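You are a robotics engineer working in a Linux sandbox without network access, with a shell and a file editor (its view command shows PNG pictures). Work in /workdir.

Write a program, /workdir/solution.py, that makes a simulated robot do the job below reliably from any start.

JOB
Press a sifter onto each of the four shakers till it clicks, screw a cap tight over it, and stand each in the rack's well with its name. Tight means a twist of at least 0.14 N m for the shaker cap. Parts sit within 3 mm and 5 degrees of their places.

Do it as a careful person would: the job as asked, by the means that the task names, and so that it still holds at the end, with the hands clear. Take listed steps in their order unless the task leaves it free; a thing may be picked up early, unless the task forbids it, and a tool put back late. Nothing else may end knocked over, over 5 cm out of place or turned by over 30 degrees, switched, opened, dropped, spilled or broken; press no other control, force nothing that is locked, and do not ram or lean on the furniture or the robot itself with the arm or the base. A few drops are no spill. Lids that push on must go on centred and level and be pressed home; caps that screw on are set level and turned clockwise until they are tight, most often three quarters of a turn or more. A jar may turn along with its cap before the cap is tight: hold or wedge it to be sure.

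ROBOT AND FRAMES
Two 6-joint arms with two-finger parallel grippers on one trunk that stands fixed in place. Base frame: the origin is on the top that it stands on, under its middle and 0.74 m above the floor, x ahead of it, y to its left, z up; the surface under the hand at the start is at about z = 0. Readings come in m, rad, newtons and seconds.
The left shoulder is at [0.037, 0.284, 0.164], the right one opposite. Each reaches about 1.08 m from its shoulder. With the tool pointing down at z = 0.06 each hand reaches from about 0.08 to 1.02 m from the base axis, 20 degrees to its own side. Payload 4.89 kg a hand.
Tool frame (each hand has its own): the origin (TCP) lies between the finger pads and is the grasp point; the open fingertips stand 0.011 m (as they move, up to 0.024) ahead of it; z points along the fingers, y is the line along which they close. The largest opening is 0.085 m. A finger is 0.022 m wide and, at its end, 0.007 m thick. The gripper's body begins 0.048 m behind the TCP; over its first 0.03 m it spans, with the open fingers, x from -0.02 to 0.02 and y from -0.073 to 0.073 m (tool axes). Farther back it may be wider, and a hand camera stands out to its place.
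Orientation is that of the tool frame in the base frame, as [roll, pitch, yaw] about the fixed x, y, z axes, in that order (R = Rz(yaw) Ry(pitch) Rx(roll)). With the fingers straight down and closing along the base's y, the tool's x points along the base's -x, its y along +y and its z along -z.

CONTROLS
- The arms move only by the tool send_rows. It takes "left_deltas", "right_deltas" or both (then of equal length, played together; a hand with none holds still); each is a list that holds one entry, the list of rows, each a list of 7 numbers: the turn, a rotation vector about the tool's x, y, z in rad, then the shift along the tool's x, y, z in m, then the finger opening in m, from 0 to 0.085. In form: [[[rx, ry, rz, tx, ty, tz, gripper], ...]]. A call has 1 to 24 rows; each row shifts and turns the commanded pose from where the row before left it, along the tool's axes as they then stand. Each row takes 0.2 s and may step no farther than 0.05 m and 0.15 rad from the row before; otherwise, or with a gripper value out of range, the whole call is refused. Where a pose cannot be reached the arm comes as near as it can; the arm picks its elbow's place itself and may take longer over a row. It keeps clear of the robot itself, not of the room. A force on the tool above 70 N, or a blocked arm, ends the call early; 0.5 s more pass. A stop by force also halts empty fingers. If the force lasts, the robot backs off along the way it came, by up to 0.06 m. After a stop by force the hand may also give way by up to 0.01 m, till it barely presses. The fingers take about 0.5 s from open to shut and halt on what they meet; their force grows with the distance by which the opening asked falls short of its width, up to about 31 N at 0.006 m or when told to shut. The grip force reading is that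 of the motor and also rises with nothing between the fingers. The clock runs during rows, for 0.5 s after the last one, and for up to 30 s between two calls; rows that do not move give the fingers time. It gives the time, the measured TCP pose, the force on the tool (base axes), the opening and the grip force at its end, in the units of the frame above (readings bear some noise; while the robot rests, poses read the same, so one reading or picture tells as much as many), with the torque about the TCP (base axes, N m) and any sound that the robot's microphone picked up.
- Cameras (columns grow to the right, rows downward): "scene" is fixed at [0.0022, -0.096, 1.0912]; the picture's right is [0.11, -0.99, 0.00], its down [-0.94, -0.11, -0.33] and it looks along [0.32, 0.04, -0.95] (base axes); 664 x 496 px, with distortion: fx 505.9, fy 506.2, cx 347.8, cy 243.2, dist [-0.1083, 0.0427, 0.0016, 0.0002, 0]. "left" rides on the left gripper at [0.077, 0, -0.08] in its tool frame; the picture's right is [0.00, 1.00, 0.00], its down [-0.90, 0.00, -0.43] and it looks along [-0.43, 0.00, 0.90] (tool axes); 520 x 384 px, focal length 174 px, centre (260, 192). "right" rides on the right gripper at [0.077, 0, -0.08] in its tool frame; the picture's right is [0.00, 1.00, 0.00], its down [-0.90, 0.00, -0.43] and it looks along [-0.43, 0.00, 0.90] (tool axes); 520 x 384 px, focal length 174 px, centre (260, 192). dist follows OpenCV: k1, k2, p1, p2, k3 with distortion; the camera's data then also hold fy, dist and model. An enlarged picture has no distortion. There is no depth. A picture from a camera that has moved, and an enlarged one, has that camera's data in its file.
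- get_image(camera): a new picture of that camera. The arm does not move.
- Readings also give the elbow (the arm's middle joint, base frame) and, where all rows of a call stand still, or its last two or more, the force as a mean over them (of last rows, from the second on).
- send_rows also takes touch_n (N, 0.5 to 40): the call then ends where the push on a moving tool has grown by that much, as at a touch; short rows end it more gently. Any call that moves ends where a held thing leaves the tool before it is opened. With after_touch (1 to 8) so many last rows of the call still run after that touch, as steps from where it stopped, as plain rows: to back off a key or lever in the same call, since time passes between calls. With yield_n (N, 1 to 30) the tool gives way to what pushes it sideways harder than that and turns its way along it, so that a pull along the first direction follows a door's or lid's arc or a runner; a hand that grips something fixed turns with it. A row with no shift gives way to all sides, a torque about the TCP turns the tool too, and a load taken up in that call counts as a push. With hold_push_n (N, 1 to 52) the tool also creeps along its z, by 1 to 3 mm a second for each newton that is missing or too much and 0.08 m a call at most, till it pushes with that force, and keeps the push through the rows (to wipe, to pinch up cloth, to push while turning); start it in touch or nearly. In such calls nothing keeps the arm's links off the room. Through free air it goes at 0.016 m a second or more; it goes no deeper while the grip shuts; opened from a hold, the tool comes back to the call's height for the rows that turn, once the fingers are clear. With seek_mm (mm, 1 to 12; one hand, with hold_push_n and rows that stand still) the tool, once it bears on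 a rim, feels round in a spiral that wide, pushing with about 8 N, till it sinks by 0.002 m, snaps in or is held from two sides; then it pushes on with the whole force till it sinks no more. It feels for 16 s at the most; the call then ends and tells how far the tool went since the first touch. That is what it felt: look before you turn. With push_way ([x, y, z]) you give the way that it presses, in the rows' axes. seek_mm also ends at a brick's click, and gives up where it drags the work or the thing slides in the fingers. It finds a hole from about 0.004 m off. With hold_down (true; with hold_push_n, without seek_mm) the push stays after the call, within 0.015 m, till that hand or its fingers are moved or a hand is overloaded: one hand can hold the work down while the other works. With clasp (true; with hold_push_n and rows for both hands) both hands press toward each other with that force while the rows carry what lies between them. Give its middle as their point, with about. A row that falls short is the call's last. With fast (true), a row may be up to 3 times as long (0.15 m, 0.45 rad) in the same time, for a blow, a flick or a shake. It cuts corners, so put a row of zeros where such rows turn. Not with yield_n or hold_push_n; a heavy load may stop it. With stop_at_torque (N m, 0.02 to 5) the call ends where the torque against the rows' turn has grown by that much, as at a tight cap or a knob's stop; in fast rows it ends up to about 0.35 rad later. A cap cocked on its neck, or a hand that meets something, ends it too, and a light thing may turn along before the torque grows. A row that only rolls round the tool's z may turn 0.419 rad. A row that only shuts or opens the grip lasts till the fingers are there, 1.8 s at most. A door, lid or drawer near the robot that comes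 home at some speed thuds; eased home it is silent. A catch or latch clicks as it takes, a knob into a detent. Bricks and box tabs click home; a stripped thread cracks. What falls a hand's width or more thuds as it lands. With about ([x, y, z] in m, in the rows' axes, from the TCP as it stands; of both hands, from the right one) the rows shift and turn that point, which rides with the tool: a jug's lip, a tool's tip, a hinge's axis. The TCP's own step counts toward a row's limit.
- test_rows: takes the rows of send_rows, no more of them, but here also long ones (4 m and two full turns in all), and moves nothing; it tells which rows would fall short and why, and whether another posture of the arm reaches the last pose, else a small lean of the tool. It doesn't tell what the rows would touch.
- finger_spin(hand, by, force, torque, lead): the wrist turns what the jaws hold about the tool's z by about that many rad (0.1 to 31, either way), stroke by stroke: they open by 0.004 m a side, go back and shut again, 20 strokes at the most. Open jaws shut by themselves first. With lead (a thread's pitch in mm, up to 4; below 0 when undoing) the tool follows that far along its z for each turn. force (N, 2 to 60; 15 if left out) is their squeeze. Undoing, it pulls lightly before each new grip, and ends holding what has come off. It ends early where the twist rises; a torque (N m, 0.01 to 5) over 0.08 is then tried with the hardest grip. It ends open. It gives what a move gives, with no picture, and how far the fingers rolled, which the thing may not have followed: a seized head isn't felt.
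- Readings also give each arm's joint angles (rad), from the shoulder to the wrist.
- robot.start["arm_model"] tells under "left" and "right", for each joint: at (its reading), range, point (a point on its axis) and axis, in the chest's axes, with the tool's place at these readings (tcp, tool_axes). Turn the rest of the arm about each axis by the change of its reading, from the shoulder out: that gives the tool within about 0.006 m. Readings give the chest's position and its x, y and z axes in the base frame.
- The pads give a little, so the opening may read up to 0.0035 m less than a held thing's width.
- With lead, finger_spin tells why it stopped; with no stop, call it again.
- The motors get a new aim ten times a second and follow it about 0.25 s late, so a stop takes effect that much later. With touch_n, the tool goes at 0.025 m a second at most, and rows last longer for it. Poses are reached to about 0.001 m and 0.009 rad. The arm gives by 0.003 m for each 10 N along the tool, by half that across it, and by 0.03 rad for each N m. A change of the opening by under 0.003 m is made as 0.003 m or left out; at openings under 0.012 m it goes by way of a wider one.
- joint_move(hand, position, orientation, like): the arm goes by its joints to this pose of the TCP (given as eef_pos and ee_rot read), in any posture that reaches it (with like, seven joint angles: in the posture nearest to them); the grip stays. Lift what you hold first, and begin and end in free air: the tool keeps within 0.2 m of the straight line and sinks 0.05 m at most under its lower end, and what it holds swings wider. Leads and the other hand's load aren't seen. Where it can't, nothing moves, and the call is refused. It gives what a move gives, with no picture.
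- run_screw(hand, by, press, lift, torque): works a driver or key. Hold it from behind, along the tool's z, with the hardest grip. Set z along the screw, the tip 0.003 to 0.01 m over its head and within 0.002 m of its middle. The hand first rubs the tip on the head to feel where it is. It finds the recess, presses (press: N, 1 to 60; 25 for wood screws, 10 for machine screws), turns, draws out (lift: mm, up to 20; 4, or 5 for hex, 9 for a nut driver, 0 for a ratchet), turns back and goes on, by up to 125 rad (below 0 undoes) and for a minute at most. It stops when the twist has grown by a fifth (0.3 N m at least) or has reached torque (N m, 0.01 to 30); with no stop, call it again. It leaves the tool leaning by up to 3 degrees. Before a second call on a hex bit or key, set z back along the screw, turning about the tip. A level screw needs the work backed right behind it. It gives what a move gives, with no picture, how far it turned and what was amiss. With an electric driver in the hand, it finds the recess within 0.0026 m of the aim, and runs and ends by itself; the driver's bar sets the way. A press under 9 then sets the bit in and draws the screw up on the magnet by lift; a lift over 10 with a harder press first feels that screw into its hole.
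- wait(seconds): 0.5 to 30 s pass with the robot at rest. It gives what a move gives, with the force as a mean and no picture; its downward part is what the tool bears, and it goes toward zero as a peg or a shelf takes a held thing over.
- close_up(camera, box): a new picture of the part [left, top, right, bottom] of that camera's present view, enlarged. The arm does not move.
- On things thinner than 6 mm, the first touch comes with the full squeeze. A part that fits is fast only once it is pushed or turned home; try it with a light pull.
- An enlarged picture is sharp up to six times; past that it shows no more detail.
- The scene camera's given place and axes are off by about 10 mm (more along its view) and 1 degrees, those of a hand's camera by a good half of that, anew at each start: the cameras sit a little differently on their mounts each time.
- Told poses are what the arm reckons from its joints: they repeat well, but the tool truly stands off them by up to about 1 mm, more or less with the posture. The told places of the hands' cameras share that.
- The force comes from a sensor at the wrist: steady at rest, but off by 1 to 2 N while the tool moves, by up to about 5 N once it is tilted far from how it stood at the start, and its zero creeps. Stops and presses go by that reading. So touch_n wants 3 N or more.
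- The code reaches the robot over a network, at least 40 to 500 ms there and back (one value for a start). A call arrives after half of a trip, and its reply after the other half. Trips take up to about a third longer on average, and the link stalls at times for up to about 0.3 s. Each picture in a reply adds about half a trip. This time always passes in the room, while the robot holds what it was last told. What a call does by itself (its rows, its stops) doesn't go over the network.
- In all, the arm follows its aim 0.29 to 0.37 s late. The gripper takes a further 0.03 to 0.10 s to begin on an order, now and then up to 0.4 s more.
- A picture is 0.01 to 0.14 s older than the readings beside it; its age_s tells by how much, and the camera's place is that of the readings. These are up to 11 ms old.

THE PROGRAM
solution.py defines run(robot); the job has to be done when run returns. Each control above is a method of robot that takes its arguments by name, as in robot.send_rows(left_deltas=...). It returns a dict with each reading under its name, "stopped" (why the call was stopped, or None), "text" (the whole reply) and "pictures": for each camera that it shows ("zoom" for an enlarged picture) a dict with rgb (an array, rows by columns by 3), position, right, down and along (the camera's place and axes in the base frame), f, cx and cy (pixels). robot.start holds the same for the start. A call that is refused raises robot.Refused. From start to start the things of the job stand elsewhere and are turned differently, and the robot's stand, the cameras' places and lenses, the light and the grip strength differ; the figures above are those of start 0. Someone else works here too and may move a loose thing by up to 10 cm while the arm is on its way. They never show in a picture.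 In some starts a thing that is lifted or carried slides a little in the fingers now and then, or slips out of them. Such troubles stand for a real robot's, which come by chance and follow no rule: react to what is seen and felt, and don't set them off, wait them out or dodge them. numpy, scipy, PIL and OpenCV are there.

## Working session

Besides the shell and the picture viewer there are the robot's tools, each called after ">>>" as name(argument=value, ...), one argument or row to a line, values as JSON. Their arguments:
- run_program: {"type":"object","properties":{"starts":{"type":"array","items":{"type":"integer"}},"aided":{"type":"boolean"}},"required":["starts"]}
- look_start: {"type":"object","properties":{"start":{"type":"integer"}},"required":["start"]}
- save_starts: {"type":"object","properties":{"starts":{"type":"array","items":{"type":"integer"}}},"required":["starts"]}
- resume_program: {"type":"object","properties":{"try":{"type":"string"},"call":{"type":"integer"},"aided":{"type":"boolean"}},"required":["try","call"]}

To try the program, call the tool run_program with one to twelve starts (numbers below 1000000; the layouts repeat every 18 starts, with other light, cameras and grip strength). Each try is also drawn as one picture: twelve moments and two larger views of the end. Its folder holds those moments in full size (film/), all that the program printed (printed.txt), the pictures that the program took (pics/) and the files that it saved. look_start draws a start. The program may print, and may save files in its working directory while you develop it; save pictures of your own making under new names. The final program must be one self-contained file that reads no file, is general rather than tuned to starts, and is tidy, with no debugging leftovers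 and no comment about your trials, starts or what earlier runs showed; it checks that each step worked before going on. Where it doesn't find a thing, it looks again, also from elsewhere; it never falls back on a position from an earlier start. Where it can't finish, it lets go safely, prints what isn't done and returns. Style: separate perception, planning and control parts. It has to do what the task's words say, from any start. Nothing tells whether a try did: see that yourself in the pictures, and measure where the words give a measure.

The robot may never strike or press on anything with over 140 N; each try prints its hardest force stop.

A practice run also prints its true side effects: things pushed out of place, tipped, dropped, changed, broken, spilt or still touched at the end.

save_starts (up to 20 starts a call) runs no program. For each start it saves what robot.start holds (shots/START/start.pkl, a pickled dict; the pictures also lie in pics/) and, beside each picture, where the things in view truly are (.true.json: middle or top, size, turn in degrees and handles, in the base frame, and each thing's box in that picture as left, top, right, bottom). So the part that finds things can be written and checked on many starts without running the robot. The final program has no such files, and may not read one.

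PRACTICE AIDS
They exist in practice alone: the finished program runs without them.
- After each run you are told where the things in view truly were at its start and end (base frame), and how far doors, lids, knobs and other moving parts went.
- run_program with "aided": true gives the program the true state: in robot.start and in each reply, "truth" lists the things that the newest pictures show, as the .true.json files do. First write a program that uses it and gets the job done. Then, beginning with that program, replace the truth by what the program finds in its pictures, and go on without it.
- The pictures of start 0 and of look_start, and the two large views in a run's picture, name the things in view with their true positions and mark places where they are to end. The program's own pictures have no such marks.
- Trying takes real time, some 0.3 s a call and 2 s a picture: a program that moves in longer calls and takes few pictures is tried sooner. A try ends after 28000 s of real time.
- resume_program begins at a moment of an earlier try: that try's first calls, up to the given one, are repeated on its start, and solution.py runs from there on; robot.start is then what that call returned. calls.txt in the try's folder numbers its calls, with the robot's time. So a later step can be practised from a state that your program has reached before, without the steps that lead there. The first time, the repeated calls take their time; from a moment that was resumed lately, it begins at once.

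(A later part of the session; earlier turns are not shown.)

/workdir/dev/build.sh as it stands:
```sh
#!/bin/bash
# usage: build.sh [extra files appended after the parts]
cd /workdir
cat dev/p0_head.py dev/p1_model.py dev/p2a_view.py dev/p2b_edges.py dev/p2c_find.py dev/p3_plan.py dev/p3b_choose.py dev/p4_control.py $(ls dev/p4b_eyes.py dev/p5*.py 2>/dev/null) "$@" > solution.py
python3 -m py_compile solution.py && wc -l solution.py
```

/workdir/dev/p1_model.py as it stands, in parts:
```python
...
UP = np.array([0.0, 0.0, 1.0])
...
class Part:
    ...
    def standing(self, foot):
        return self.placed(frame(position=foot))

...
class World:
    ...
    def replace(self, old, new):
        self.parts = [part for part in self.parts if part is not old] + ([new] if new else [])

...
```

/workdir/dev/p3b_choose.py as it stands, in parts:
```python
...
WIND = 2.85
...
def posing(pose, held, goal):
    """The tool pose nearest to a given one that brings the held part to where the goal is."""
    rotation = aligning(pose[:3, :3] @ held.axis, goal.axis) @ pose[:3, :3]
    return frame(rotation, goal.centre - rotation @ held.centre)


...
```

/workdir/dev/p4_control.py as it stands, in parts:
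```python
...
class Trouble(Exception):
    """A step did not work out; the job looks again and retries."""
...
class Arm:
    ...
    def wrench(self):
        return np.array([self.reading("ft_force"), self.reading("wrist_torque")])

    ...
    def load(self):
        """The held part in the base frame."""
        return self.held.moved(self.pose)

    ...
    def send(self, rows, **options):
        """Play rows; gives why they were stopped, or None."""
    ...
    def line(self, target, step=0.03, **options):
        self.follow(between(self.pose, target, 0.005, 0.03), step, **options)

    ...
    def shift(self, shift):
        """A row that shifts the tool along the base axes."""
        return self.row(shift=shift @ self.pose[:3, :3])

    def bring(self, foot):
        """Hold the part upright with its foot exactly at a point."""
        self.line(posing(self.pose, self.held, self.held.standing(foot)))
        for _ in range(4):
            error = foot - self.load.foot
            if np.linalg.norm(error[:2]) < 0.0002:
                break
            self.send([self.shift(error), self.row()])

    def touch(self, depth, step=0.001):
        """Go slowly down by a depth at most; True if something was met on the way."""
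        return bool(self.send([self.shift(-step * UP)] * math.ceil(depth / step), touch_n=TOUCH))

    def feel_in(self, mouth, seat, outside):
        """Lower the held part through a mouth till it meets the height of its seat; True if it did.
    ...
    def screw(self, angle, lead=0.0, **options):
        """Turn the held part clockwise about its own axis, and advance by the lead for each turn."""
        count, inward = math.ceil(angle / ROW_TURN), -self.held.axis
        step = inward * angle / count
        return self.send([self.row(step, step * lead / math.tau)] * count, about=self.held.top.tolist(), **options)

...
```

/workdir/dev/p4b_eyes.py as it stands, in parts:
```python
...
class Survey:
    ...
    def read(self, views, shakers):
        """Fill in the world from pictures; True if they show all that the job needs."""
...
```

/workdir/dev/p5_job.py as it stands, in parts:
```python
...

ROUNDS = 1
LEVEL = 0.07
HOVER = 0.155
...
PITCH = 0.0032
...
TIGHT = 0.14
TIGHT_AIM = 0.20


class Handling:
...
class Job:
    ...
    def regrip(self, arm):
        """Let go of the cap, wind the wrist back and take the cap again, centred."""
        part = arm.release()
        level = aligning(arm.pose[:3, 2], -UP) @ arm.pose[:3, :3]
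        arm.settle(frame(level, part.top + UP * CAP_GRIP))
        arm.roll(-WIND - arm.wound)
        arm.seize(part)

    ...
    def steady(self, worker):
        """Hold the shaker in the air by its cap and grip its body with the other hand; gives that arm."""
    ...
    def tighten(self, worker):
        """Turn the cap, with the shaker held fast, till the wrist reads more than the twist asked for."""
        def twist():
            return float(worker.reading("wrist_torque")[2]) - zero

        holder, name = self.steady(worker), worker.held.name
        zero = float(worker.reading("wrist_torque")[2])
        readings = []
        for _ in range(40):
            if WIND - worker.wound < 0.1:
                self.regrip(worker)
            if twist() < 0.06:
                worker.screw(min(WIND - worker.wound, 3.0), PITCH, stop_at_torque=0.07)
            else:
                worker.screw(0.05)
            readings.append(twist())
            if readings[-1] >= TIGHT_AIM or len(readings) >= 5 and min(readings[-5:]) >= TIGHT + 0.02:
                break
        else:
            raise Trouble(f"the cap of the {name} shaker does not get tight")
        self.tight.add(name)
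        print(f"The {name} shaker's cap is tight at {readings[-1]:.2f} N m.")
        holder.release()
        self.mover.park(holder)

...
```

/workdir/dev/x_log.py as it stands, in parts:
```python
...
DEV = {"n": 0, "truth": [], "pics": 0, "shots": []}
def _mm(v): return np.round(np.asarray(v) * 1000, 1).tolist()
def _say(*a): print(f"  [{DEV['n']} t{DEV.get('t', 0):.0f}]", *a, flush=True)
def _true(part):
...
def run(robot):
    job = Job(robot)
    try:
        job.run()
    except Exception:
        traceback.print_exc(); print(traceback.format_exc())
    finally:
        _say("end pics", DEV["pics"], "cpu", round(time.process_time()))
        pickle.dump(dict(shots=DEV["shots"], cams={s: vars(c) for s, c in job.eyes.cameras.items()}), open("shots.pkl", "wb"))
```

```bash
cd /workdir; cat dev/p3_plan.py dev/p3b_choose.py
```

```text
# ============================================================================
# Planning
# ============================================================================

SKYLINE = 0.105
SELF_MARGIN = 0.036
BASE_MARGIN = 0.031
POLE_MARGIN = 0.018
HANDS_MARGIN = 0.012
SHOULDER_UNDERSIDE = 0.085
SHOULDER_SWEEP = 0.21
LINK_SAMPLES = [(link, share) for link, count in ((2, 3), (3, 7), (4, 3), (5, 9), (6, 3), (7, 3), (8, 3))
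                for share in np.linspace(0, 1, count)]


def segment_distance(points, ends):
    """Distances from points (n, p, 3) to segments (n or 1, s, 2, 3), as (n, p, s)."""
    start, span = ends[:, None, :, 0], ends[:, None, :, 1] - ends[:, None, :, 0]
    offset = points[:, :, None] - start
    share = np.clip(np.sum(offset * span, -1) / np.sum(span * span, -1), 0, 1)
    return np.linalg.norm(offset - share[..., None] * span, axis=-1)


def part_distance(points, part):
    offset = points - (part.foot + part.top) / 2
    along = offset @ part.axis
    radial = np.linalg.norm(offset - along[..., None] * part.axis, axis=-1) - part.radius
    axial = np.abs(along) - np.linalg.norm(part.top - part.foot) / 2
    return np.hypot(np.maximum(radial, 0), np.maximum(axial, 0)) + np.minimum(np.maximum(radial, axial), 0)


def carried(poses, spheres):
    return np.einsum("nij,pj->npi", poses[:, :3, :3], spheres[:, :3]) + poses[:, None, :3, 3]


@dataclass
class Stance:
    """An arm as the planner sees it; held is a part in the tool frame."""

    side: str
    joints: np.ndarray
    gap: float
    held: Part = None

    def but(self, **changes):
        return replace(self, **changes)


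class Planner:
    """Collision checks and paths."""

    def __init__(self, kinematics, world):
        self.kinematics, self.world = kinematics, world

    def room(self, arm, joints, other=None, ignore=(), floor=0.0):
        """Room to spare, beyond the margins, for each row of joint angles of one arm."""
        joints = np.atleast_2d(joints)
        result = np.full(len(joints), -1.0)
        low, high = self.swing_range(arm)
        valid = np.flatnonzero((joints[:, 0] >= low) & (joints[:, 0] <= high))
        for chunk in np.array_split(valid, 1 + len(valid) // 400):
            if len(chunk):
                result[chunk] = self._room(arm, joints[chunk], other, ignore, floor)
        return result

    def hinders(self, part, sides=SIDES):
        """Whether a part stands so near an arm's base, and so high, that the shoulder housing can sweep it."""
        return part.top[2] > SHOULDER_UNDERSIDE and any(
            np.linalg.norm((part.top - self.kinematics[side].base)[:2]) < SHOULDER_SWEEP for side in sides)

    def swing_range(self, arm):
        """How far the arm may swing before its shoulder housing meets a shaker that stands near its base."""
        kinematics, now = self.kinematics[arm.side], arm.joints[0]
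        low, high = -math.pi, math.pi
        for part in self.world.parts:
            if self.hinders(part, [arm.side]):
                x, y, _ = (part.top - kinematics.base) * kinematics.mirror
                over, half = math.atan2(-x, y), math.atan2(0.05, math.hypot(x, y))
                if over < now:
                    low = max(low, min(over + half, now - 0.02))
                else:
                    high = min(high, max(over - half, now + 0.02))
        return low, high

    def _room(self, arm, joints, other, ignore, floor):
        world, radii = self.world, Kinematics.LINK_RADII
        poses, links = self.kinematics[arm.side].forward(joints)
        hand = hand_spheres(arm.gap)
        load = arm.held.spheres() if arm.held else np.empty((0, 4))
        link, share = (np.array(column) for column in zip(*LINK_SAMPLES))
        limb = links[:, link, 0] + share[:, None] * (links[:, link, 1] - links[:, link, 0])
        points = np.concatenate([carried(poses, hand), limb, carried(poses, load)], 1)
        size = np.concatenate([hand[:, 3], radii[link], load[:, 3]])
        is_hand = np.arange(len(size)) < len(hand)
        is_load = np.arange(len(size)) >= len(size) - len(load)
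        is_limb = ~is_hand & ~is_load
        fine = size < 0.01
        moving = np.concatenate([np.ones(len(hand), bool), link >= 5, np.ones(len(load), bool)])
        margin = np.where(fine, 0.003, np.where(is_limb, 0.018, 0.007))
        ground = np.where(fine, 0.0, margin) - 0.003 * is_load

        rooms = [points[:, moving, 2] - floor - (size + ground)[moving],
                 world.far - points[..., 0] - size - margin, world.left - points[..., 1] - size - margin]
        rooms += [board.distance(points) - size - ground for board in world.boards]
        for box in world.leaflet:
            rooms.append(box.distance(points) - size - margin - 0.005)
        if world.rack and world.rack not in ignore:
            rooms.append(world.rack.distance(points) - size - margin)
        if floor < SKYLINE:
            rooms += [part_distance(points, part) - size - margin for part in world.parts if part not in ignore]

        def guard(for_hand):
            return size + np.select([is_load, is_hand], [0.012, for_hand], SELF_MARGIN)

        rooms.append((segment_distance(points, POLE[None]) - POLE_RADII).min(-1) - guard(POLE_MARGIN))
        own = segment_distance(points, links[:, :6]) - radii[:6]
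        wrist = np.concatenate([np.zeros(len(hand), bool), link >= 6, np.zeros(len(load), bool)])
        rooms.append((own[:, :, :4].min(-1) - guard(BASE_MARGIN))[:, wrist | ~is_limb])
        rooms.append((own[:, :, 4:].min(-1) - size - 0.02)[:, ~is_limb])
        if other:
            pose, its_links = self.kinematics[other.side].forward(other.joints)
            rooms.append((segment_distance(points, its_links) - radii).min(-1) - guard(SELF_MARGIN))
            its_hand = np.vstack([hand_spheres(other.gap)] + ([other.held.spheres()] if other.held else []))
            apart = np.linalg.norm(points[:, :, None] - carried(pose, its_hand)[:, None], axis=-1) - its_hand[:, 3]
            rooms.append((apart.min(-1) - size - np.where(is_limb, SELF_MARGIN, HANDS_MARGIN))[:, ~is_load])
        return np.min([room.min(1) for room in rooms], axis=0)

    def body(self, arm):
        """Spheres that cover an arm and the pole, with some to spare."""
        poses, links = self.kinematics[arm.side].forward(arm.joints)
        hand = hand_spheres(arm.gap)
        spheres = [np.column_stack([carried(poses, hand)[0], hand[:, 3] + 0.002])]
        for (start, end), radius in zip(np.vstack([links[0], POLE]), np.append(Kinematics.LINK_RADII, POLE_RADII)):
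            count = 2 + int(np.linalg.norm(end - start) / 0.03)
            spheres.append(np.column_stack([np.linspace(start, end, count), np.full(count, radius + 0.01)]))
        return np.vstack(spheres)

    def solve(self, side, poses):
        return self.kinematics[side].inverse(poses)

    def line_room(self, arm, start, end, **checks):
        """Least room along a straight move of the tool."""
        joints = self.solve(arm.side, np.concatenate([start[None], between(start, end)]))
        if np.isnan(joints).any() or np.abs(np.diff(joints, axis=0)).max() > 0.4:
            return -1.0
        return self.room(arm, joints, **checks).min()

    def way_out(self, arm, pose, other, ignore=(), least=0.02):
        """The pose above the skyline to which the tool can go straight from this one, or None."""
        ways = [-pose[:3, 2], unit(UP - pose[:3, 2]), UP]
        for way in ways[::-1] if arm.held else ways:
            if way[2] > 0.3:
                poses = np.array([shifted(pose, way * back) for back in np.arange(least, 0.28, 0.01)])
                free = self.room(arm, self.solve(arm.side, poses), other, floor=SKYLINE) > 0.005
                start = shifted(pose, way * (0.015 if arm.held else 0))
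                if free.any() and self.line_room(arm, start, poses[free.argmax()], other=other, ignore=ignore) >= 0:
                    return poses[free.argmax()]
        return None

    def route(self, arm, goal, other, floor=SKYLINE):
        """Tool poses along a free way from the arm's joints to the goal's, or None."""
        kinematics = self.kinematics[arm.side]
        ends = np.array([arm.joints, goal])
        least = min(0.0, self.room(arm, ends, other, floor=floor).min() - 0.002)
        nodes = ends
        for attempt in range(2):
            if attempt:
                vias = self._vias(arm.side, ends)
                nodes = np.vstack([ends, vias[self.room(arm, vias, other, floor=floor) > 0.01]])
            lengths = np.linalg.norm((nodes[:, None] - nodes) * [1, 1, 0.7, 0.3, 0.3, 0.1], axis=-1) + 0.05
            checked = {}
            while len(checked) < 150:
                cost, previous = dijkstra(lengths, indices=1, return_predecessors=True)
                if not np.isfinite(cost[0]):
                    break
                chain = [0]
                while chain[-1] != 1:
                    chain.append(previous[chain[-1]])
                edges = list(zip(chain, chain[1:]))
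                for a, b in edges:
                    if (a, b) not in checked:
                        count = 2 + int(np.abs((nodes[a] - nodes[b]) * [40, 40, 30, 15, 15, 10]).max())
                        checked[a, b] = np.linspace(nodes[a], nodes[b], count)
                        if self.room(arm, checked[a, b], other, floor=floor).min() < least:
                            lengths[a, b] = lengths[b, a] = 0
                            break
                else:
                    return kinematics.forward(np.vstack([checked[edge] for edge in edges]))[0]
        return None

    def _vias(self, side, ends):
        """Postures to pass through: the wrist set as on the direct way, at other reaches and heights."""
        kinematics, vias = self.kinematics[side], []
        for share, swing in ((0, 0), (0.5, 0), (1, 0), (0, 0.4), (1, 0.4), (0, -0.4), (1, -0.4)):
            joints = ends[0] + share * (ends[1] - ends[0]) + [swing, 0, 0, 0, 0, 0]
            pose = kinematics.forward(joints)[0][0]
            outward = heading(joints[0]) * kinematics.mirror
            reach = (pose[:3, 3] - kinematics.base) @ outward
            for out, height in itertools.product((reach, 0.25, 0.33, 0.42), (pose[2, 3], 0.2, 0.28, 0.36, 0.44)):
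                vias.append(shifted(pose, outward * (out - reach) + UP * (height - pose[2, 3])))
        return np.unique(self.solve(side, np.array(vias)).round(3), axis=0)



# Ways to hold an upright part: the fingertips' height above its foot, how far they reach past its axis, and a cost.
HOLDS = {"sifter": [(0.002, 0.004, 0)], "cap": [(0.004, 0.009, 0), (0.007, 0.004, 0.5)],
         "shaker": [(0.033, 0.009, 0), (0.040, 0.004, 0.5)], "capped": [(0.0665, 0.009, 0)]}
LYING_LEANS = (0.7, 0.87, 1.05, 1.2, 1.57, 1.9, 2.2)
YAWS = np.arange(24) * math.pi / 12
WIND = 2.85
WORK_SPOT = np.array([0.22, 0.0, 0.0])


def station(side, x, y, z, pitch=0.0, yaw=0.0):
    """A pose for the left hand, or its mirror image for the right one."""
    sign = 1 if side == "left" else -1
    return frame(turn(UP * sign * yaw) @ turn([0, pitch, 0]) @ pointing_down(0), (x, sign * y, z))


def parking(side):
    return station(side, 0.45, 0.38, 0.35)


def grasp_poses(part):
    """Tool poses that grip a part across its axis, and what each costs in risk and in further steps."""
    tip, poses, costs = fingertip(2 * part.radius), [], []
    first, second = across(part.axis)
    if part.lying:
        for side, roll, lean, back, depth in itertools.product((0, math.pi), (0, -0.2, 0.2, -0.4, 0.4), LYING_LEANS,
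                                                               (0, 0.015), (0.012, 0.006)):
            spin = turn(part.axis * roll)
            axes = spin @ tool_axes(-math.cos(lean) * part.axis - math.sin(lean) * second, math.cos(side) * first)
            poses.append(frame(axes, part.centre - back * part.axis - axes[:, 2] * (tip - depth)))
            costs.append((1 + abs(lean - 0.8) if lean < 1.3 else 4 + lean) + 3 * abs(roll) + 30 * back - 60 * depth)
        return np.array(poses), np.array(costs)
    upward = part.axis * np.sign(part.axis[2])
    foot = part.centre - upward * part.height / 2
    holds = HOLDS["capped" if "cap" in part.fitted else part.kind]
    for yaw, lean, (height, depth, extra) in itertools.product(YAWS, np.arange(-4, 5) * 0.24, holds):
        closing = math.cos(yaw) * first + math.sin(yaw) * second
        axes = tool_axes(turn(closing * lean) @ -upward, closing)
        low_side = -np.sign(round(axes[:, 0] @ upward, 6))
        corner = np.array([0.011 * low_side, 0, tip])
        aim = np.array([0.006 * low_side * (depth < 0.008), 0, tip - depth])
        poses.append(frame(axes, foot + upward * (height + axes @ (aim - corner) @ upward) - axes @ aim))
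        costs.append(1.5 * abs(lean) + extra + (2 if lean and holds is not HOLDS["shaker"] else 0))
    return np.array(poses), np.array(costs)


def standing_poses(held, foot, yaws=YAWS):
    """Tool poses that hold a part upright with its foot at a point."""
    level = aligning(held.axis, UP)
    return np.array([frame(turn(UP * yaw) @ level, foot - turn(UP * yaw) @ level @ held.foot) for yaw in yaws])


def posing(pose, held, goal):
    """The tool pose nearest to a given one that brings the held part to where the goal is."""
    rotation = aligning(pose[:3, :3] @ held.axis, goal.axis) @ pose[:3, :3]
    return frame(rotation, goal.centre - rotation @ held.centre)


def lying_poses(held, ground):
    """Tool poses that hold a part on its side over a point of the ground, with the fingers closing level."""
    flat = unit(held.axis * [1, 0, 1])
    down = np.cross(flat, [0, 1, 0]) * np.sign(np.cross(flat, [0, 1, 0])[2])
    level = aligning(down, -UP)
    centre = ground + UP * held.radius
    return np.array([frame(turn(UP * yaw) @ level, centre - turn(UP * yaw) @ level @ held.centre) for yaw in YAWS])


@dataclass
class Approach:
    """A pose among the things, and the one above the skyline from which the tool goes straight to it."""

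    side: str
    pose: np.ndarray
    entry: np.ndarray
    gap: float
    cost: float


class Chooser:
    """Picks grasps, places, viewpoints and the pose in which the two hands meet.

    failed: tool poses at which a step went wrong; they cost more from then on.
    """

    def __init__(self, planner):
        self.planner, self.world, self.failed = planner, planner.world, []

    @contextlib.contextmanager
    def trying(self, pose):
        try:
            yield
        except Exception:
            self.failed.append(pose)
            raise

    def parked(self, side):
        return Stance(side, self.planner.solve(side, parking(side))[0], FULL_OPEN)

    def idle(self, side):
        """The other arm, parked."""
        return self.parked(SIDES[side == "left"])

    def ranked(self, arm, poses, costs, ignore, also=()):
        """The poses that have room, with their costs, the cheapest first; also lists further stances to check."""
        joints, other = self.planner.solve(arm.side, poses), self.idle(arm.side)
        room = np.min([self.planner.room(stance, joints, other, ignore) for stance in (arm, *also)], 0)
        travel = np.abs(np.nan_to_num(joints) - arm.joints) @ [0.1, 0.1, 0.1, 0.05, 0.05, 0.04]
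        costs = costs + travel + 0.3 * np.maximum(np.abs(np.nan_to_num(joints[:, 5])) - 2.6, 0)
        for pose in self.failed:
            near = np.linalg.norm(poses[:, :3, 3] - pose[:3, 3], axis=1) < 0.03
            alike = np.einsum("nij,ij->n", poses[:, :3, :3], pose[:3, :3]) > 2.7
            costs = costs + near * (1.0 + alike)
        return [(poses[index], costs[index]) for index in np.argsort(costs) if room[index] >= 0]

    def in_view(self, side, pose, point):
        """Whether the hand camera sees a point past both arms and the pole."""
        sight = np.linspace(apply(pose, CAMERA), point, 12)[None]
        links = self.planner.kinematics[side].forward(self.planner.solve(side, pose))[1][:, :6]
        its_links = self.planner.kinematics[self.idle(side).side].forward(self.idle(side).joints)[1]
        ends = np.concatenate([links, its_links, POLE[None]], 1)
        radii = np.concatenate([Kinematics.LINK_RADII[:6], Kinematics.LINK_RADII, POLE_RADII])
        return (segment_distance(sight, ends) - radii).min() > 0.022

    def viewpoint(self, arm, point, distance, yaws=YAWS, leans=(0, 0.4, 0.8)):
        """A pose above the skyline from which the camera looks at a point, or None."""
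        turns = [(turn(heading(toward) * lean) @ pointing_down(yaw), lean) for lean in leans
                 for toward in (YAWS[::3] if lean else [0]) for yaw in yaws]
        poses = np.array([frame(axes, point - axes @ [0.045, 0, distance]) for axes, _ in turns])
        for pose, _ in self.ranked(arm, poses, np.array([lean for _, lean in turns]), ()):
            free = self.planner.room(arm, self.planner.solve(arm.side, pose), floor=SKYLINE)[0] > 0
            if free and self.in_view(arm.side, pose, point):
                return pose
        return None

    def hover(self, arm, foot, winding):
        """A pose that holds a part upright over a point, with what lies below in view, or None."""
        poses = standing_poses(arm.held, foot)
        wound = np.nan_to_num(self.planner.solve(arm.side, poses)[:, 5]) * self.planner.kinematics[arm.side].mirror[1]
        return next((pose for pose, _ in self.ranked(arm, poses, winding * wound, ())
                     if self.in_view(arm.side, pose, foot * [1, 1, 0.3])), None)

    def grasp(self, part, stances):
        """The best way for one of the arms to take a part, or None."""
        poses, costs = grasp_poses(part)
        options = []
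        for stance, (slack, extra) in itertools.product(stances, ((0.022, 0), (0.011, 0.4))):
            arm = stance.but(gap=2 * part.radius + slack, held=None)
            far = 0.8 * np.linalg.norm(part.centre[:2] - self.planner.kinematics[arm.side].base[:2])
            options += [(arm, pose, cost) for pose, cost in
                        self.ranked(arm, poses, costs + extra + far, [part], [arm.but(gap=2 * part.radius)])]
        for arm, pose, cost in sorted(options, key=lambda option: option[2])[:120]:
            other, held = self.idle(arm.side), part.moved(np.linalg.inv(pose))
            entry = self.planner.way_out(arm, pose, other, [part])
            if (entry is not None and self.in_view(arm.side, entry, part.centre)
                    and self.planner.way_out(arm.but(gap=2 * part.radius, held=held), pose, other, [part]) is not None):
                return Approach(arm.side, pose, entry, arm.gap, cost)
        return None

    def delivery(self, arm, poses, ignore=(), costs=0.0, least=0.02):
        """The best of some poses at which to let go of the held part, or None."""
        opened, other = arm.but(gap=2 * arm.held.radius + 0.014, held=None), self.idle(arm.side)
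        for pose, cost in self.ranked(arm, poses, costs, ignore, [opened])[:12]:
            entry = self.planner.way_out(arm, pose, other, ignore, least)
            if entry is not None and self.planner.way_out(opened, pose, other, ignore) is not None:
                return Approach(arm.side, pose, entry, opened.gap, cost)
        return None

    def can_work_at(self, foot, sides=SIDES, ignore=()):
        """Whether the hands can spin, pointing down, over a shaker that stands level at a point."""
        if abs(self.world.off_boards(foot)) < RADIUS["shaker"] + 0.013:
            return False
        poses = np.array([frame(pointing_down(yaw), foot + UP * height) for yaw in YAWS[::2] for height in (0.088, 0.2)])
        for side in sides:
            joints = self.planner.solve(side, poses)
            joints = joints[~np.isnan(joints[:, 0])]
            arm = self.parked(side).but(gap=0.06)
            if len(joints) < len(poses) - 2 or self.planner.room(arm, joints, self.idle(side), ignore).min() < 0.002:
                return False
        return True

    def free_spots(self, toward, space):
        """Level places with space round them, those near a point and with more space first."""
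        world = self.world
        spots = np.array([(x, y, 0.0) for x in np.arange(0.12, 0.52, 0.015) for y in np.arange(-0.45, 0.45, 0.015)])
        gaps = [world.rack.outside(spots) + 0.01] + [box.distance(spots) - 0.02 for box in world.leaflet]
        for part in world.parts:
            ends = np.array([[[part.foot, part.top + 1e-4]]]) * [1, 1, 0]
            gaps.append(segment_distance(spots[None], ends)[0, :, 0] - part.radius)
        gaps = np.min(gaps, 0)
        spots[:, 2] = world.ground(spots)
        costs = np.linalg.norm((spots - toward)[:, :2], axis=1) - 4 * np.minimum(gaps, space + 0.025) + 5 * spots[:, 2]
        good = (gaps > space) & (np.abs(world.off_boards(spots)) > space - 0.015) & world.on_table(spots, 0.08)
        return spots[good][np.argsort(costs[good])]

    def put_down(self, arm, toward=WORK_SPOT):
        """Where to stand the held part so that it can be worked on from above; on its side if it can't be stood up."""
        shaker = arm.held.kind == "shaker"
        for lay, space in ((False, 0.05), (False, 0.04), (True, 0.07), (True, 0.06)):
            if (lay or arm.held.axis[2] < -0.3) and (not lay or abs(arm.held.axis[0]) > 0.5):
                spots = (spot for spot in self.free_spots(toward, space)
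                         if self.can_work_at(spot, SIDES if shaker else [arm.side]))
                for spot in itertools.islice(spots, 12):
                    plan = self.delivery(arm, lying_poses(arm.held, spot) if lay else standing_poses(arm.held, spot))
                    if plan:
                        return plan
        return None

    def side_grips(self, shaker):
        """Level tool poses, camera up, that grip a shaker near its foot."""
        first, second = across(shaker.axis)
        alongs = [math.cos(yaw) * first + math.sin(yaw) * second for yaw in YAWS]
        return np.array([frame(tool_axes(along, np.cross(along, shaker.axis)),
                               shaker.foot + 0.022 * shaker.axis - 0.004 * along) for along in alongs])

    def meeting(self, worker, holder):
        """The worker's pose in the air at which the holder can grip the shaker, and the holder's pose, or None."""
        planner, holder = self.planner, holder.but(gap=0.07)
        for height, x, y in itertools.product((0.16, 0.2), (0.32, 0.28, 0.36, 0.24), (0, 0.06, -0.06)):
            poses = standing_poses(worker.held, np.array([x, y, height]))
            joints = planner.solve(worker.side, poses)
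            reached = ~np.isnan(joints[:, 0])
            if reached.sum() < len(poses) - 1 or planner.room(worker, joints[reached], floor=SKYLINE).min() < 0:
                continue
            wound = joints[:, 5] * planner.kinematics[worker.side].mirror[1]
            pose = poses[np.nanargmin(np.abs(wound + WIND - 0.3))]
            grips = self.side_grips(worker.held.moved(pose))
            lines = np.array([[shifted(grip, -back * grip[:3, 2]) for back in (0, 0.04, 0.08)] for grip in grips])
            its_joints = planner.solve(holder.side, lines)
            room = np.min([planner.room(holder, its_joints, worker.but(joints=spun, gap=0.06, held=None), floor=SKYLINE)
                           for spun in joints[reached][::2]], 0).reshape(-1, 3).min(1)
            bend = np.sin(np.nan_to_num(its_joints[::3, 4]))
            if room.max() > 0:
                return pose, grips[np.argmax(np.where(room > 0, np.minimum(room, 0.006) + 0.01 * bend, -1))]
        return None
```

```bash
cd /workdir; ls runs; for d in runs/00[4-9]*; do echo == $d; grep -n -i -E "tight|screw|stroke|turn" $d/printed.txt | head -8 | cut -c1-200; done
```

```text
002_start1
003_start0
004_start0
005_start9
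006_start5
007_start8
008_start8
009_start8
010_start1
010_start6
011_start18
011_start20
011_start21
011_start22
011_start23
011_start25
011_start27
011_start28
012_start26
012_start29
012_start30
012_start31
012_start32
012_start33
012_start34
012_start35
013_start0
014_start3
015_start3
016_start3
== runs/004_start0
37:    turn time_s: 39.2 | right_eef_pos: [0.2563, -0.1686, 0.1164] | right_ee_rot: [3.138, 0.004, 2.693] | right_ft_force: [-0.9, -1.3, 10.6] | right_mean force: [-0.56, -0.83, 9.9] | right_wrist_tor
40:    turn time_s: 41.5 | right_eef_pos: [0.2563, -0.1686, 0.1165] | right_ee_rot: [3.14, -0.002, 2.239] | right_ft_force: [-1.0, -0.9, 9.4] | right_mean force: [0.04, -0.31, 9.08] | right_wrist_torq
43:    turn time_s: 43.7 | right_eef_pos: [0.2563, -0.1688, 0.1164] | right_ee_rot: [3.136, -0.002, 1.789] | right_ft_force: [0.3, -1.2, 9.5] | right_mean force: [0.55, -1.05, 9.78] | right_wrist_torq
46:    turn time_s: 46.0 | right_eef_pos: [0.2563, -0.1686, 0.1165] | right_ee_rot: [3.142, -0.005, 1.34] | right_ft_force: [0.9, 0.0, 8.2] | right_mean force: [0.4, 0.5, 9.67] | right_wrist_torque: [
49:    turn time_s: 48.3 | right_eef_pos: [0.2562, -0.1688, 0.1165] | right_ee_rot: [3.142, -0.005, 0.893] | right_ft_force: [0.3, -0.3, 8.6] | right_mean force: [0.25, -0.18, 9.36] | right_wrist_torq
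52:    turn time_s: 50.2 | right_eef_pos: [0.2565, -0.1693, 0.1164] | right_ee_rot: [-3.138, -0.005, 0.55] | right_ft_force: [0.7, -0.9, 7.9] | right_wrist_torque: [0.13, -0.1, 0.03] | right_finger_ga
== runs/005_start9
8:near [0.27, -0.405, 0.03] "right hand would fall short: row 1 (row 1: the arm would meet the robot's body; short by 0.03 m and 0.0 rad; no clear posture reaches the last pose from here; it does with
12:other [0.55, -0.02, 0.35] 'right hand would fall short: row 1 (row 1: the arm would meet the other arm; short by 0.074 m and 0.0 rad; no clear posture reaches the last pose from here; it does with 
== runs/006_start5
== runs/007_start8
10:turn t51.4 p[ 0.3984 -0.3131  0.1036] q6 -2.09 F[-1.6, 0.6, 6.6] Tz 0.03 gap 0.0445 gf 33.3 
12:turn t52.9 p[ 0.3984 -0.3129  0.1033] q6 -1.48 F[0.7, -0.6, 5.2] Tz 0.04 gap 0.0445 gf 33.8 
14:turn t54.4 p[ 0.3988 -0.313   0.103 ] q6 -0.88 F[-0.6, 1.9, 5.2] Tz 0.01 gap 0.0445 gf 33.8 
16:turn t55.9 p[ 0.3986 -0.3128  0.1028] q6 -0.28 F[0.1, 1.0, 4.4] Tz 0.02 gap 0.0445 gf 34.0 
18:turn t57.5 p[ 0.3986 -0.3128  0.1025] q6 0.32 F[-0.7, 1.5, 7.5] Tz 0.04 gap 0.0445 gf 33.6 
20:turn t59.0 p[ 0.3986 -0.3131  0.1021] q6 0.92 F[0.0, -0.5, 4.7] Tz 0.02 gap 0.0445 gf 34.0 
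22:turn t60.5 p[ 0.399  -0.313   0.1018] q6 1.52 F[0.0, -1.2, 8.1] Tz 0.01 gap 0.0445 gf 34.2 
24:turn t62.0 p[ 0.3991 -0.3134  0.1016] q6 2.11 F[1.5, 1.3, 8.3] Tz 0.02 gap 0.0445 gf 33.6 
== runs/008_start8
1:dict_keys(['stopped', 'text', 'time_s', 'left_eef_pos', 'left_ee_rot', 'left_ft_force', 'left_wrist_torque', 'left_finger_gap', 'left_gripper_force', 'left_joint angles', 'left_elbow', 'right_eef_po
2:turn t73.5 p[ 0.3987 -0.3125  0.1016] q6 -2.09 F[-0.6, 2.5, 7.8] Tz 0.02 gap 0.0445 gf 33.7 
4:turn t75.1 p[ 0.399  -0.313   0.1016] q6 -1.49 F[1.5, 2.2, 7.3] Tz 0.02 gap 0.0445 gf 34.0 
6:turn t76.6 p[ 0.3996 -0.3129  0.1012] q6 -0.88 F[1.3, 0.3, 7.4] Tz 0.02 gap 0.0445 gf 33.4 
8:turn t78.3 p[ 0.3994 -0.3134  0.1009] q6 -0.28 F[1.5, -1.5, 7.8] Tz 0.03 gap 0.0445 gf 33.2 
10:turn t79.9 p[ 0.3994 -0.3139  0.1006] q6 0.32 F[1.0, 0.0, 6.1] Tz 0.03 gap 0.0445 gf 33.2 
12:turn t81.4 p[ 0.3987 -0.3137  0.1003] q6 0.92 F[0.4, -0.2, 6.6] Tz 0.03 gap 0.0445 gf 33.8 
14:turn t83.1 p[ 0.3985 -0.3133  0.1   ] q6 1.52 F[-0.9, 1.2, 6.1] Tz 0.0 gap 0.0445 gf 33.2 
== runs/009_start8
3:turn t117.2 p[ 3.002e-01 -1.000e-04  2.445e-01] q6 -2.23 F[0.37, 0.49, 0.83] Tz 0.02 gap 0.0445 gf 33.7 
4:turn t118.5 p[ 3.002e-01 -1.000e-04  2.444e-01] q6 -2.12 F[0.28, 0.66, 0.96] Tz 0.02 gap 0.0445 gf 33.8 
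6:turn t120.0 p[0.3002 0.     0.2443] q6 -1.99 F[0.08, 0.73, 0.58] Tz 0.03 gap 0.0445 gf 33.3 
7:turn t121.4 p[3.000e-01 2.000e-04 2.441e-01] q6 -1.88 F[0.19, 0.69, 0.67] Tz 0.01 gap 0.0445 gf 33.5 
9:turn t122.9 p[0.3    0.0003 0.244 ] q6 -1.75 F[0.24, 0.73, 0.8] Tz 0.02 gap 0.0445 gf 33.7 
10:turn t124.2 p[3.002e-01 3.000e-04 2.440e-01] q6 -1.63 F[-0.03, 0.65, 0.85] Tz 0.01 gap 0.0445 gf 33.9 
12:turn t125.7 p[0.3002 0.0004 0.2439] q6 -1.51 F[0.0, 0.87, 1.06] Tz 0.02 gap 0.0445 gf 33.9 
13:turn t127.0 p[3.003e-01 3.000e-04 2.439e-01] q6 -1.39 F[0.49, 1.2, 0.77] Tz 0.02 gap 0.0445 gf 33.6 
```

```bash
cd /workdir; cut -c1-160 runs/009_start8/printed.txt | tail -32; sed -n 100,130p runs/015_start3/printed.txt | cut -c1-200; tail -5 runs/015_start3/calls.txt | cut -c1-300; ls runs/015_start3
```

```text
turn t144.1 p[0.3006 0.0004 0.2428] q6 0.05 F[3.03, 0.39, 3.31] Tz 0.02 gap 0.0445 gf 34.0 
      T [('salt shaker', [0.3, 0.0, 0.194], -29.0, 0), ('shaker cap', [0.3, 0.0, 0.228], -167.0, 0), ('shaker cap', [0.262, 0.004, 0.012], 19.0, 0)]
turn t145.7 p[3.005e-01 2.000e-04 2.427e-01] q6 0.17 F[3.14, 1.1, 2.7] Tz 0.01 gap 0.0445 gf 33.2 
turn t147.0 p[3.010e-01 1.000e-04 2.426e-01] q6 0.29 F[2.28, 0.73, 3.65] Tz 0.03 gap 0.0445 gf 33.2 
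      T [('salt shaker', [0.3, 0.0, 0.193], -29.0, 0), ('shaker cap', [0.3, 0.0, 0.228], 179.0, 0), ('shaker cap', [0.262, 0.004, 0.012], 19.0, 0)]
turn t148.5 p[ 3.006e-01 -1.000e-04  2.428e-01] q6 0.41 F[3.05, 0.71, 3.19] Tz 0.0 gap 0.0445 gf 33.8 
turn t149.8 p[3.006e-01 2.000e-04 2.426e-01] q6 0.53 F[3.67, -0.64, 3.35] Tz 0.06 gap 0.0445 gf 33.3 
      T [('salt shaker', [0.3, 0.0, 0.194], -29.0, 0), ('shaker cap', [0.3, 0.0, 0.228], 166.0, 0), ('shaker cap', [0.262, 0.004, 0.012], 19.0, 0)]
turn t151.3 p[3.006e-01 3.000e-04 2.425e-01] q6 0.65 F[3.37, -0.67, 3.45] Tz 0.11 gap 0.0445 gf 33.2 
turn t152.6 p[ 0.301  -0.      0.2423] q6 0.76 F[2.23, -0.34, 3.91] Tz 0.18 gap 0.0445 gf 33.7 
      T [('salt shaker', [0.3, 0.0, 0.193], -30.0, 0), ('shaker cap', [0.3, 0.0, 0.227], 152.0, 0), ('shaker cap', [0.262, 0.004, 0.012], 19.0, 0)]
turn t154.1 p[3.006e-01 1.000e-04 2.423e-01] q6 0.89 F[2.98, -1.49, 3.95] Tz 0.24 gap 0.0445 gf 33.2 
turn t155.5 p[3.007e-01 3.000e-04 2.422e-01] q6 1.00 F[3.37, -1.29, 3.6] Tz 0.28 gap 0.0445 gf 33.6 
      T [('salt shaker', [0.3, 0.0, 0.193], -30.0, 0), ('shaker cap', [0.3, 0.0, 0.227], 139.0, 0), ('shaker cap', [0.262, 0.004, 0.012], 19.0, 0)]
turn t157.0 p[0.3002 0.0005 0.2419] q6 1.12 F[-0.74, 0.76, 3.88] Tz 0.19 gap 0.0445 gf 33.7 
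turn t158.3 p[3.000e-01 2.000e-04 2.421e-01] q6 1.24 F[0.44, 0.59, 2.6] Tz 0.18 gap 0.044 gf 33.3 
      T [('salt shaker', [0.301, 0.0, 0.194], -30.0, 0), ('shaker cap', [0.301, 0.0, 0.228], 139.0, 0), ('shaker cap', [0.262, 0.004, 0.012], 19.0, 0)]
turn t159.8 p[2.999e-01 1.000e-04 2.419e-01] q6 1.35 F[1.14, 1.73, 2.51] Tz 0.61 gap 0.044 gf 33.1 
turn t161.2 p[0.2997 0.     0.2417] q6 1.47 F[0.48, 0.25, 1.69] Tz 0.83 gap 0.044 gf 33.3 
      T [('salt shaker', [0.3, 0.0, 0.193], -39.0, 0), ('shaker cap', [0.3, 0.0, 0.227], 130.0, 0), ('shaker cap', [0.262, 0.004, 0.012], 19.0, 0)]
turn t162.7 p[ 3.001e-01 -1.000e-04  2.416e-01] q6 1.59 F[-0.6, 0.7, 1.92] Tz 0.55 gap 0.0445 gf 33.5 
turn t164.0 p[0.3003 0.     0.2414] q6 1.72 F[0.1, 0.84, 1.86] Tz 0.39 gap 0.0445 gf 34.2 
      T [('salt shaker', [0.3, 0.0, 0.194], -39.0, 0), ('shaker cap', [0.3, 0.0, 0.227], 130.0, 0), ('shaker cap', [0.262, 0.004, 0.012], 19.0, 0)]
turn t165.5 p[3.003e-01 3.000e-04 2.414e-01] q6 1.83 F[0.24, 0.68, 2.25] Tz 0.22 gap 0.044 gf 33.0 
turn t166.8 p[0.3003 0.0004 0.2413] q6 1.96 F[0.93, 0.64, 2.12] Tz 0.45 gap 0.0445 gf 34.2 
      T [('salt shaker', [0.3, 0.0, 0.194], -40.0, 0), ('shaker cap', [0.3, 0.0, 0.227], 129.0, 0), ('shaker cap', [0.262, 0.004, 0.012], 19.0, 0)]
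turn t168.3 p[ 3.001e-01 -1.000e-04  2.410e-01] q6 2.08 F[1.04, 1.84, 1.91] Tz 0.46 gap 0.0445 gf 33.6 
turn t169.6 p[3.004e-01 1.000e-04 2.411e-01] q6 2.20 F[0.96, 1.09, 1.51] Tz 0.25 gap 0.044 gf 33.0 
      T [('salt shaker', [0.3, 0.0, 0.193], -40.0, 0), ('shaker cap', [0.3, 0.0, 0.227], 129.0, 0), ('shaker cap', [0.262, 0.004, 0.012], 19.0, 0)]
turn t171.1 p[0.3003 0.0005 0.2409] q6 2.31 F[0.93, 2.47, 1.64] Tz 0.84 gap 0.044 gf 33.0 
turn t172.4 p[ 3.004e-01 -3.000e-04  2.410e-01] q6 2.44 F[1.17, 1.13, 1.29] Tz 0.51 gap 0.0445 gf 34.1 
      T [('salt shaker', [0.3, 0.0, 0.193], -41.0, 0), ('shaker cap', [0.3, 0.0, 0.227], 128.0, 0), ('shaker cap', [0.262, 0.004, 0.012], 19.0, 0)]
  [170 t294] screw 3.00 stop True wound -0.61 top [320.9, 1.6, 242.0] F [-0.5, -1.2, -0.1] Tz -0.27
  [171 t295] ! stopped in row 2 (left hand): the torque grew by the amount asked; the commanded pose is now the measured one
  [171 t295] screw 3.00 stop True wound -0.59 top [321.0, 1.9, 241.7] F [1.7, -0.5, -2.3] Tz -0.25
  [172 t296] ! stopped in row 2 (left hand): the torque grew by the amount asked; the commanded pose is now the measured one
  [172 t296] screw 3.00 stop True wound -0.57 top [321.0, 2.0, 241.5] F [-1.3, 0.8, 1.3] Tz -0.25
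  [173 t297] ! stopped in row 2 (left hand): the torque grew by the amount asked; the commanded pose is now the measured one
  [173 t297] screw 3.00 stop True wound -0.54 top [320.8, 2.4, 241.4] F [-1.5, 1.5, 0.9] Tz -0.25
  [174 t298] ! stopped in row 2 (left hand): the torque grew by the amount asked; the commanded pose is now the measured one
  [174 t298] screw 3.00 stop True wound -0.51 top [320.8, 2.5, 241.6] F [0.0, 0.4, 0.1] Tz -0.23
  [175 t299] ! stopped in row 2 (left hand): the torque grew by the amount asked; the commanded pose is now the measured one
  [175 t299] screw 3.00 stop True wound -0.48 top [320.8, 2.9, 241.5] F [-2.1, 1.2, 3.4] Tz -0.26
  [176 t300] ! stopped in row 2 (left hand): the torque grew by the amount asked; the commanded pose is now the measured one
  [176 t300] screw 3.00 stop True wound -0.46 top [320.7, 3.0, 241.6] F [-1.7, 1.4, 2.6] Tz -0.25
  [177 t301] ! stopped in row 2 (left hand): the torque grew by the amount asked; the commanded pose is now the measured one
  [177 t301] screw 3.00 stop True wound -0.44 top [320.7, 3.1, 241.8] F [-0.3, 1.6, -2.0] Tz -0.26
Looking again: the cap of the pepper shaker does not get tight.
  [184 t316] held pepper shaker s0.58 at [-6.1, -0.3, 49.3] moved [-6.4, 0.3, 0.3] lean [1.8, -0.0] err [-0.5, -0.4, -0.5] tilt 1.8/1
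  [187 t325] touch True pepper shaker foot [225.0, 0.4, -0.0] F [0.6, 0.6, 0.4]
Not done: the salt shaker: its sifter is not on, its cap is not on, its cap is not tight.
Not done: the pepper shaker: its cap is not tight.
Not done: the garlic shaker: its sifter is not on, its cap is not on, its cap is not tight.
Not done: the cayenne shaker: its sifter is not on, its cap is not on, its cap is not tight.
  [190 t331] end pics 39 cpu 27
186 321.6 s send_rows
187 324.6 s send_rows
188 325.7 s send_rows
189 327.4 s send_rows
190 331.0 s send_rows
calls.txt
film
film.png
pics
printed.txt
shots.pkl
solution.py
```

```bash
cd /workdir
python3 - <<'E'
import re
p='dev/p5_job.py'; s=open(p).read()
s=s.replace("ROUNDS = 1\n","ROUNDS = 14\n")
s=s.replace("TIGHT_AIM = 0.20\n","TIGHT_AIM = 0.20\nSEAT_STIFFNESS = 0.5\n")
a=s.index("        def twist():"); b=s.index("        self.tight.add(name)")
s=s[:a]+'''        name, zero, twists = worker.held.name, worker.wrench[1, 2], [0.0]
        holder = self.steady(worker)
        while twists[-1] < TIGHT_AIM and min(twists[-5:]) < TIGHT + 0.02:
            if len(twists) > 60:
                raise Trouble(f"the cap of the {name} shaker does not get tight")
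            if WIND - worker.wound < 0.4:
                self.regrip(worker)
            worker.screw(np.clip((TIGHT_AIM + 0.01 - twists[-1]) / SEAT_STIFFNESS, 0.05, 0.36), PITCH)
            twists.append(worker.wrench[1, 2] - zero)
'''+s[b:]
s=s.replace("{readings[-1]:.2f}","{twists[-1]:.2f}")
open(p,'w').write(s)
p='dev/p4_control.py'; s=open(p).read()
a=s.index("    def bring("); b=s.index("    def touch(")
s=s[:a]+'''    def bring(self, foot):
        """Hold the part upright with its foot exactly at a point.

        The joints stick on very small steps, so each correction goes by way of the same small loop.
        """
        aside = np.array([0.002, 0.002, 0.0])
        self.line(posing(self.pose, self.held, self.held.standing(foot)))
        for _ in range(4):
            error = foot - self.load.foot
            if np.linalg.norm(error[:2]) < 0.0003:
                break
            self.send([self.shift(step) for step in (error + aside + 0.003 * UP, -aside, -0.002 * UP, -0.001 * UP)])

'''+s[b:]
open(p,'w').write(s)
p='dev/x_log.py'; s=open(p).read()
s=s.replace('''def _say(*a): print(f"  [{DEV['n']} t{DEV.get('t', 0):.0f}]", *a, flush=True)''','''_LOG = open("log.txt", "w"); _print = print
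def print(*a, **k):
    _print(*a, file=_LOG, flush=True)
    if not str(a[0]).startswith("  ["): _print(str(a[0])[:110])
def _say(*a): print(f"  [{DEV['n']} t{DEV.get('t', 0):.0f}]", *a)''')
s=s.replace('''traceback.print_exc(); print(traceback.format_exc())''','''print(traceback.format_exc())''')
open(p,'w').write(s)
E
sed -i 's/^ROUNDS = 14/ROUNDS = 3/' dev/p5_job.py; dev/build.sh dev/x_log.py
```

```text
2215 solution.py
```

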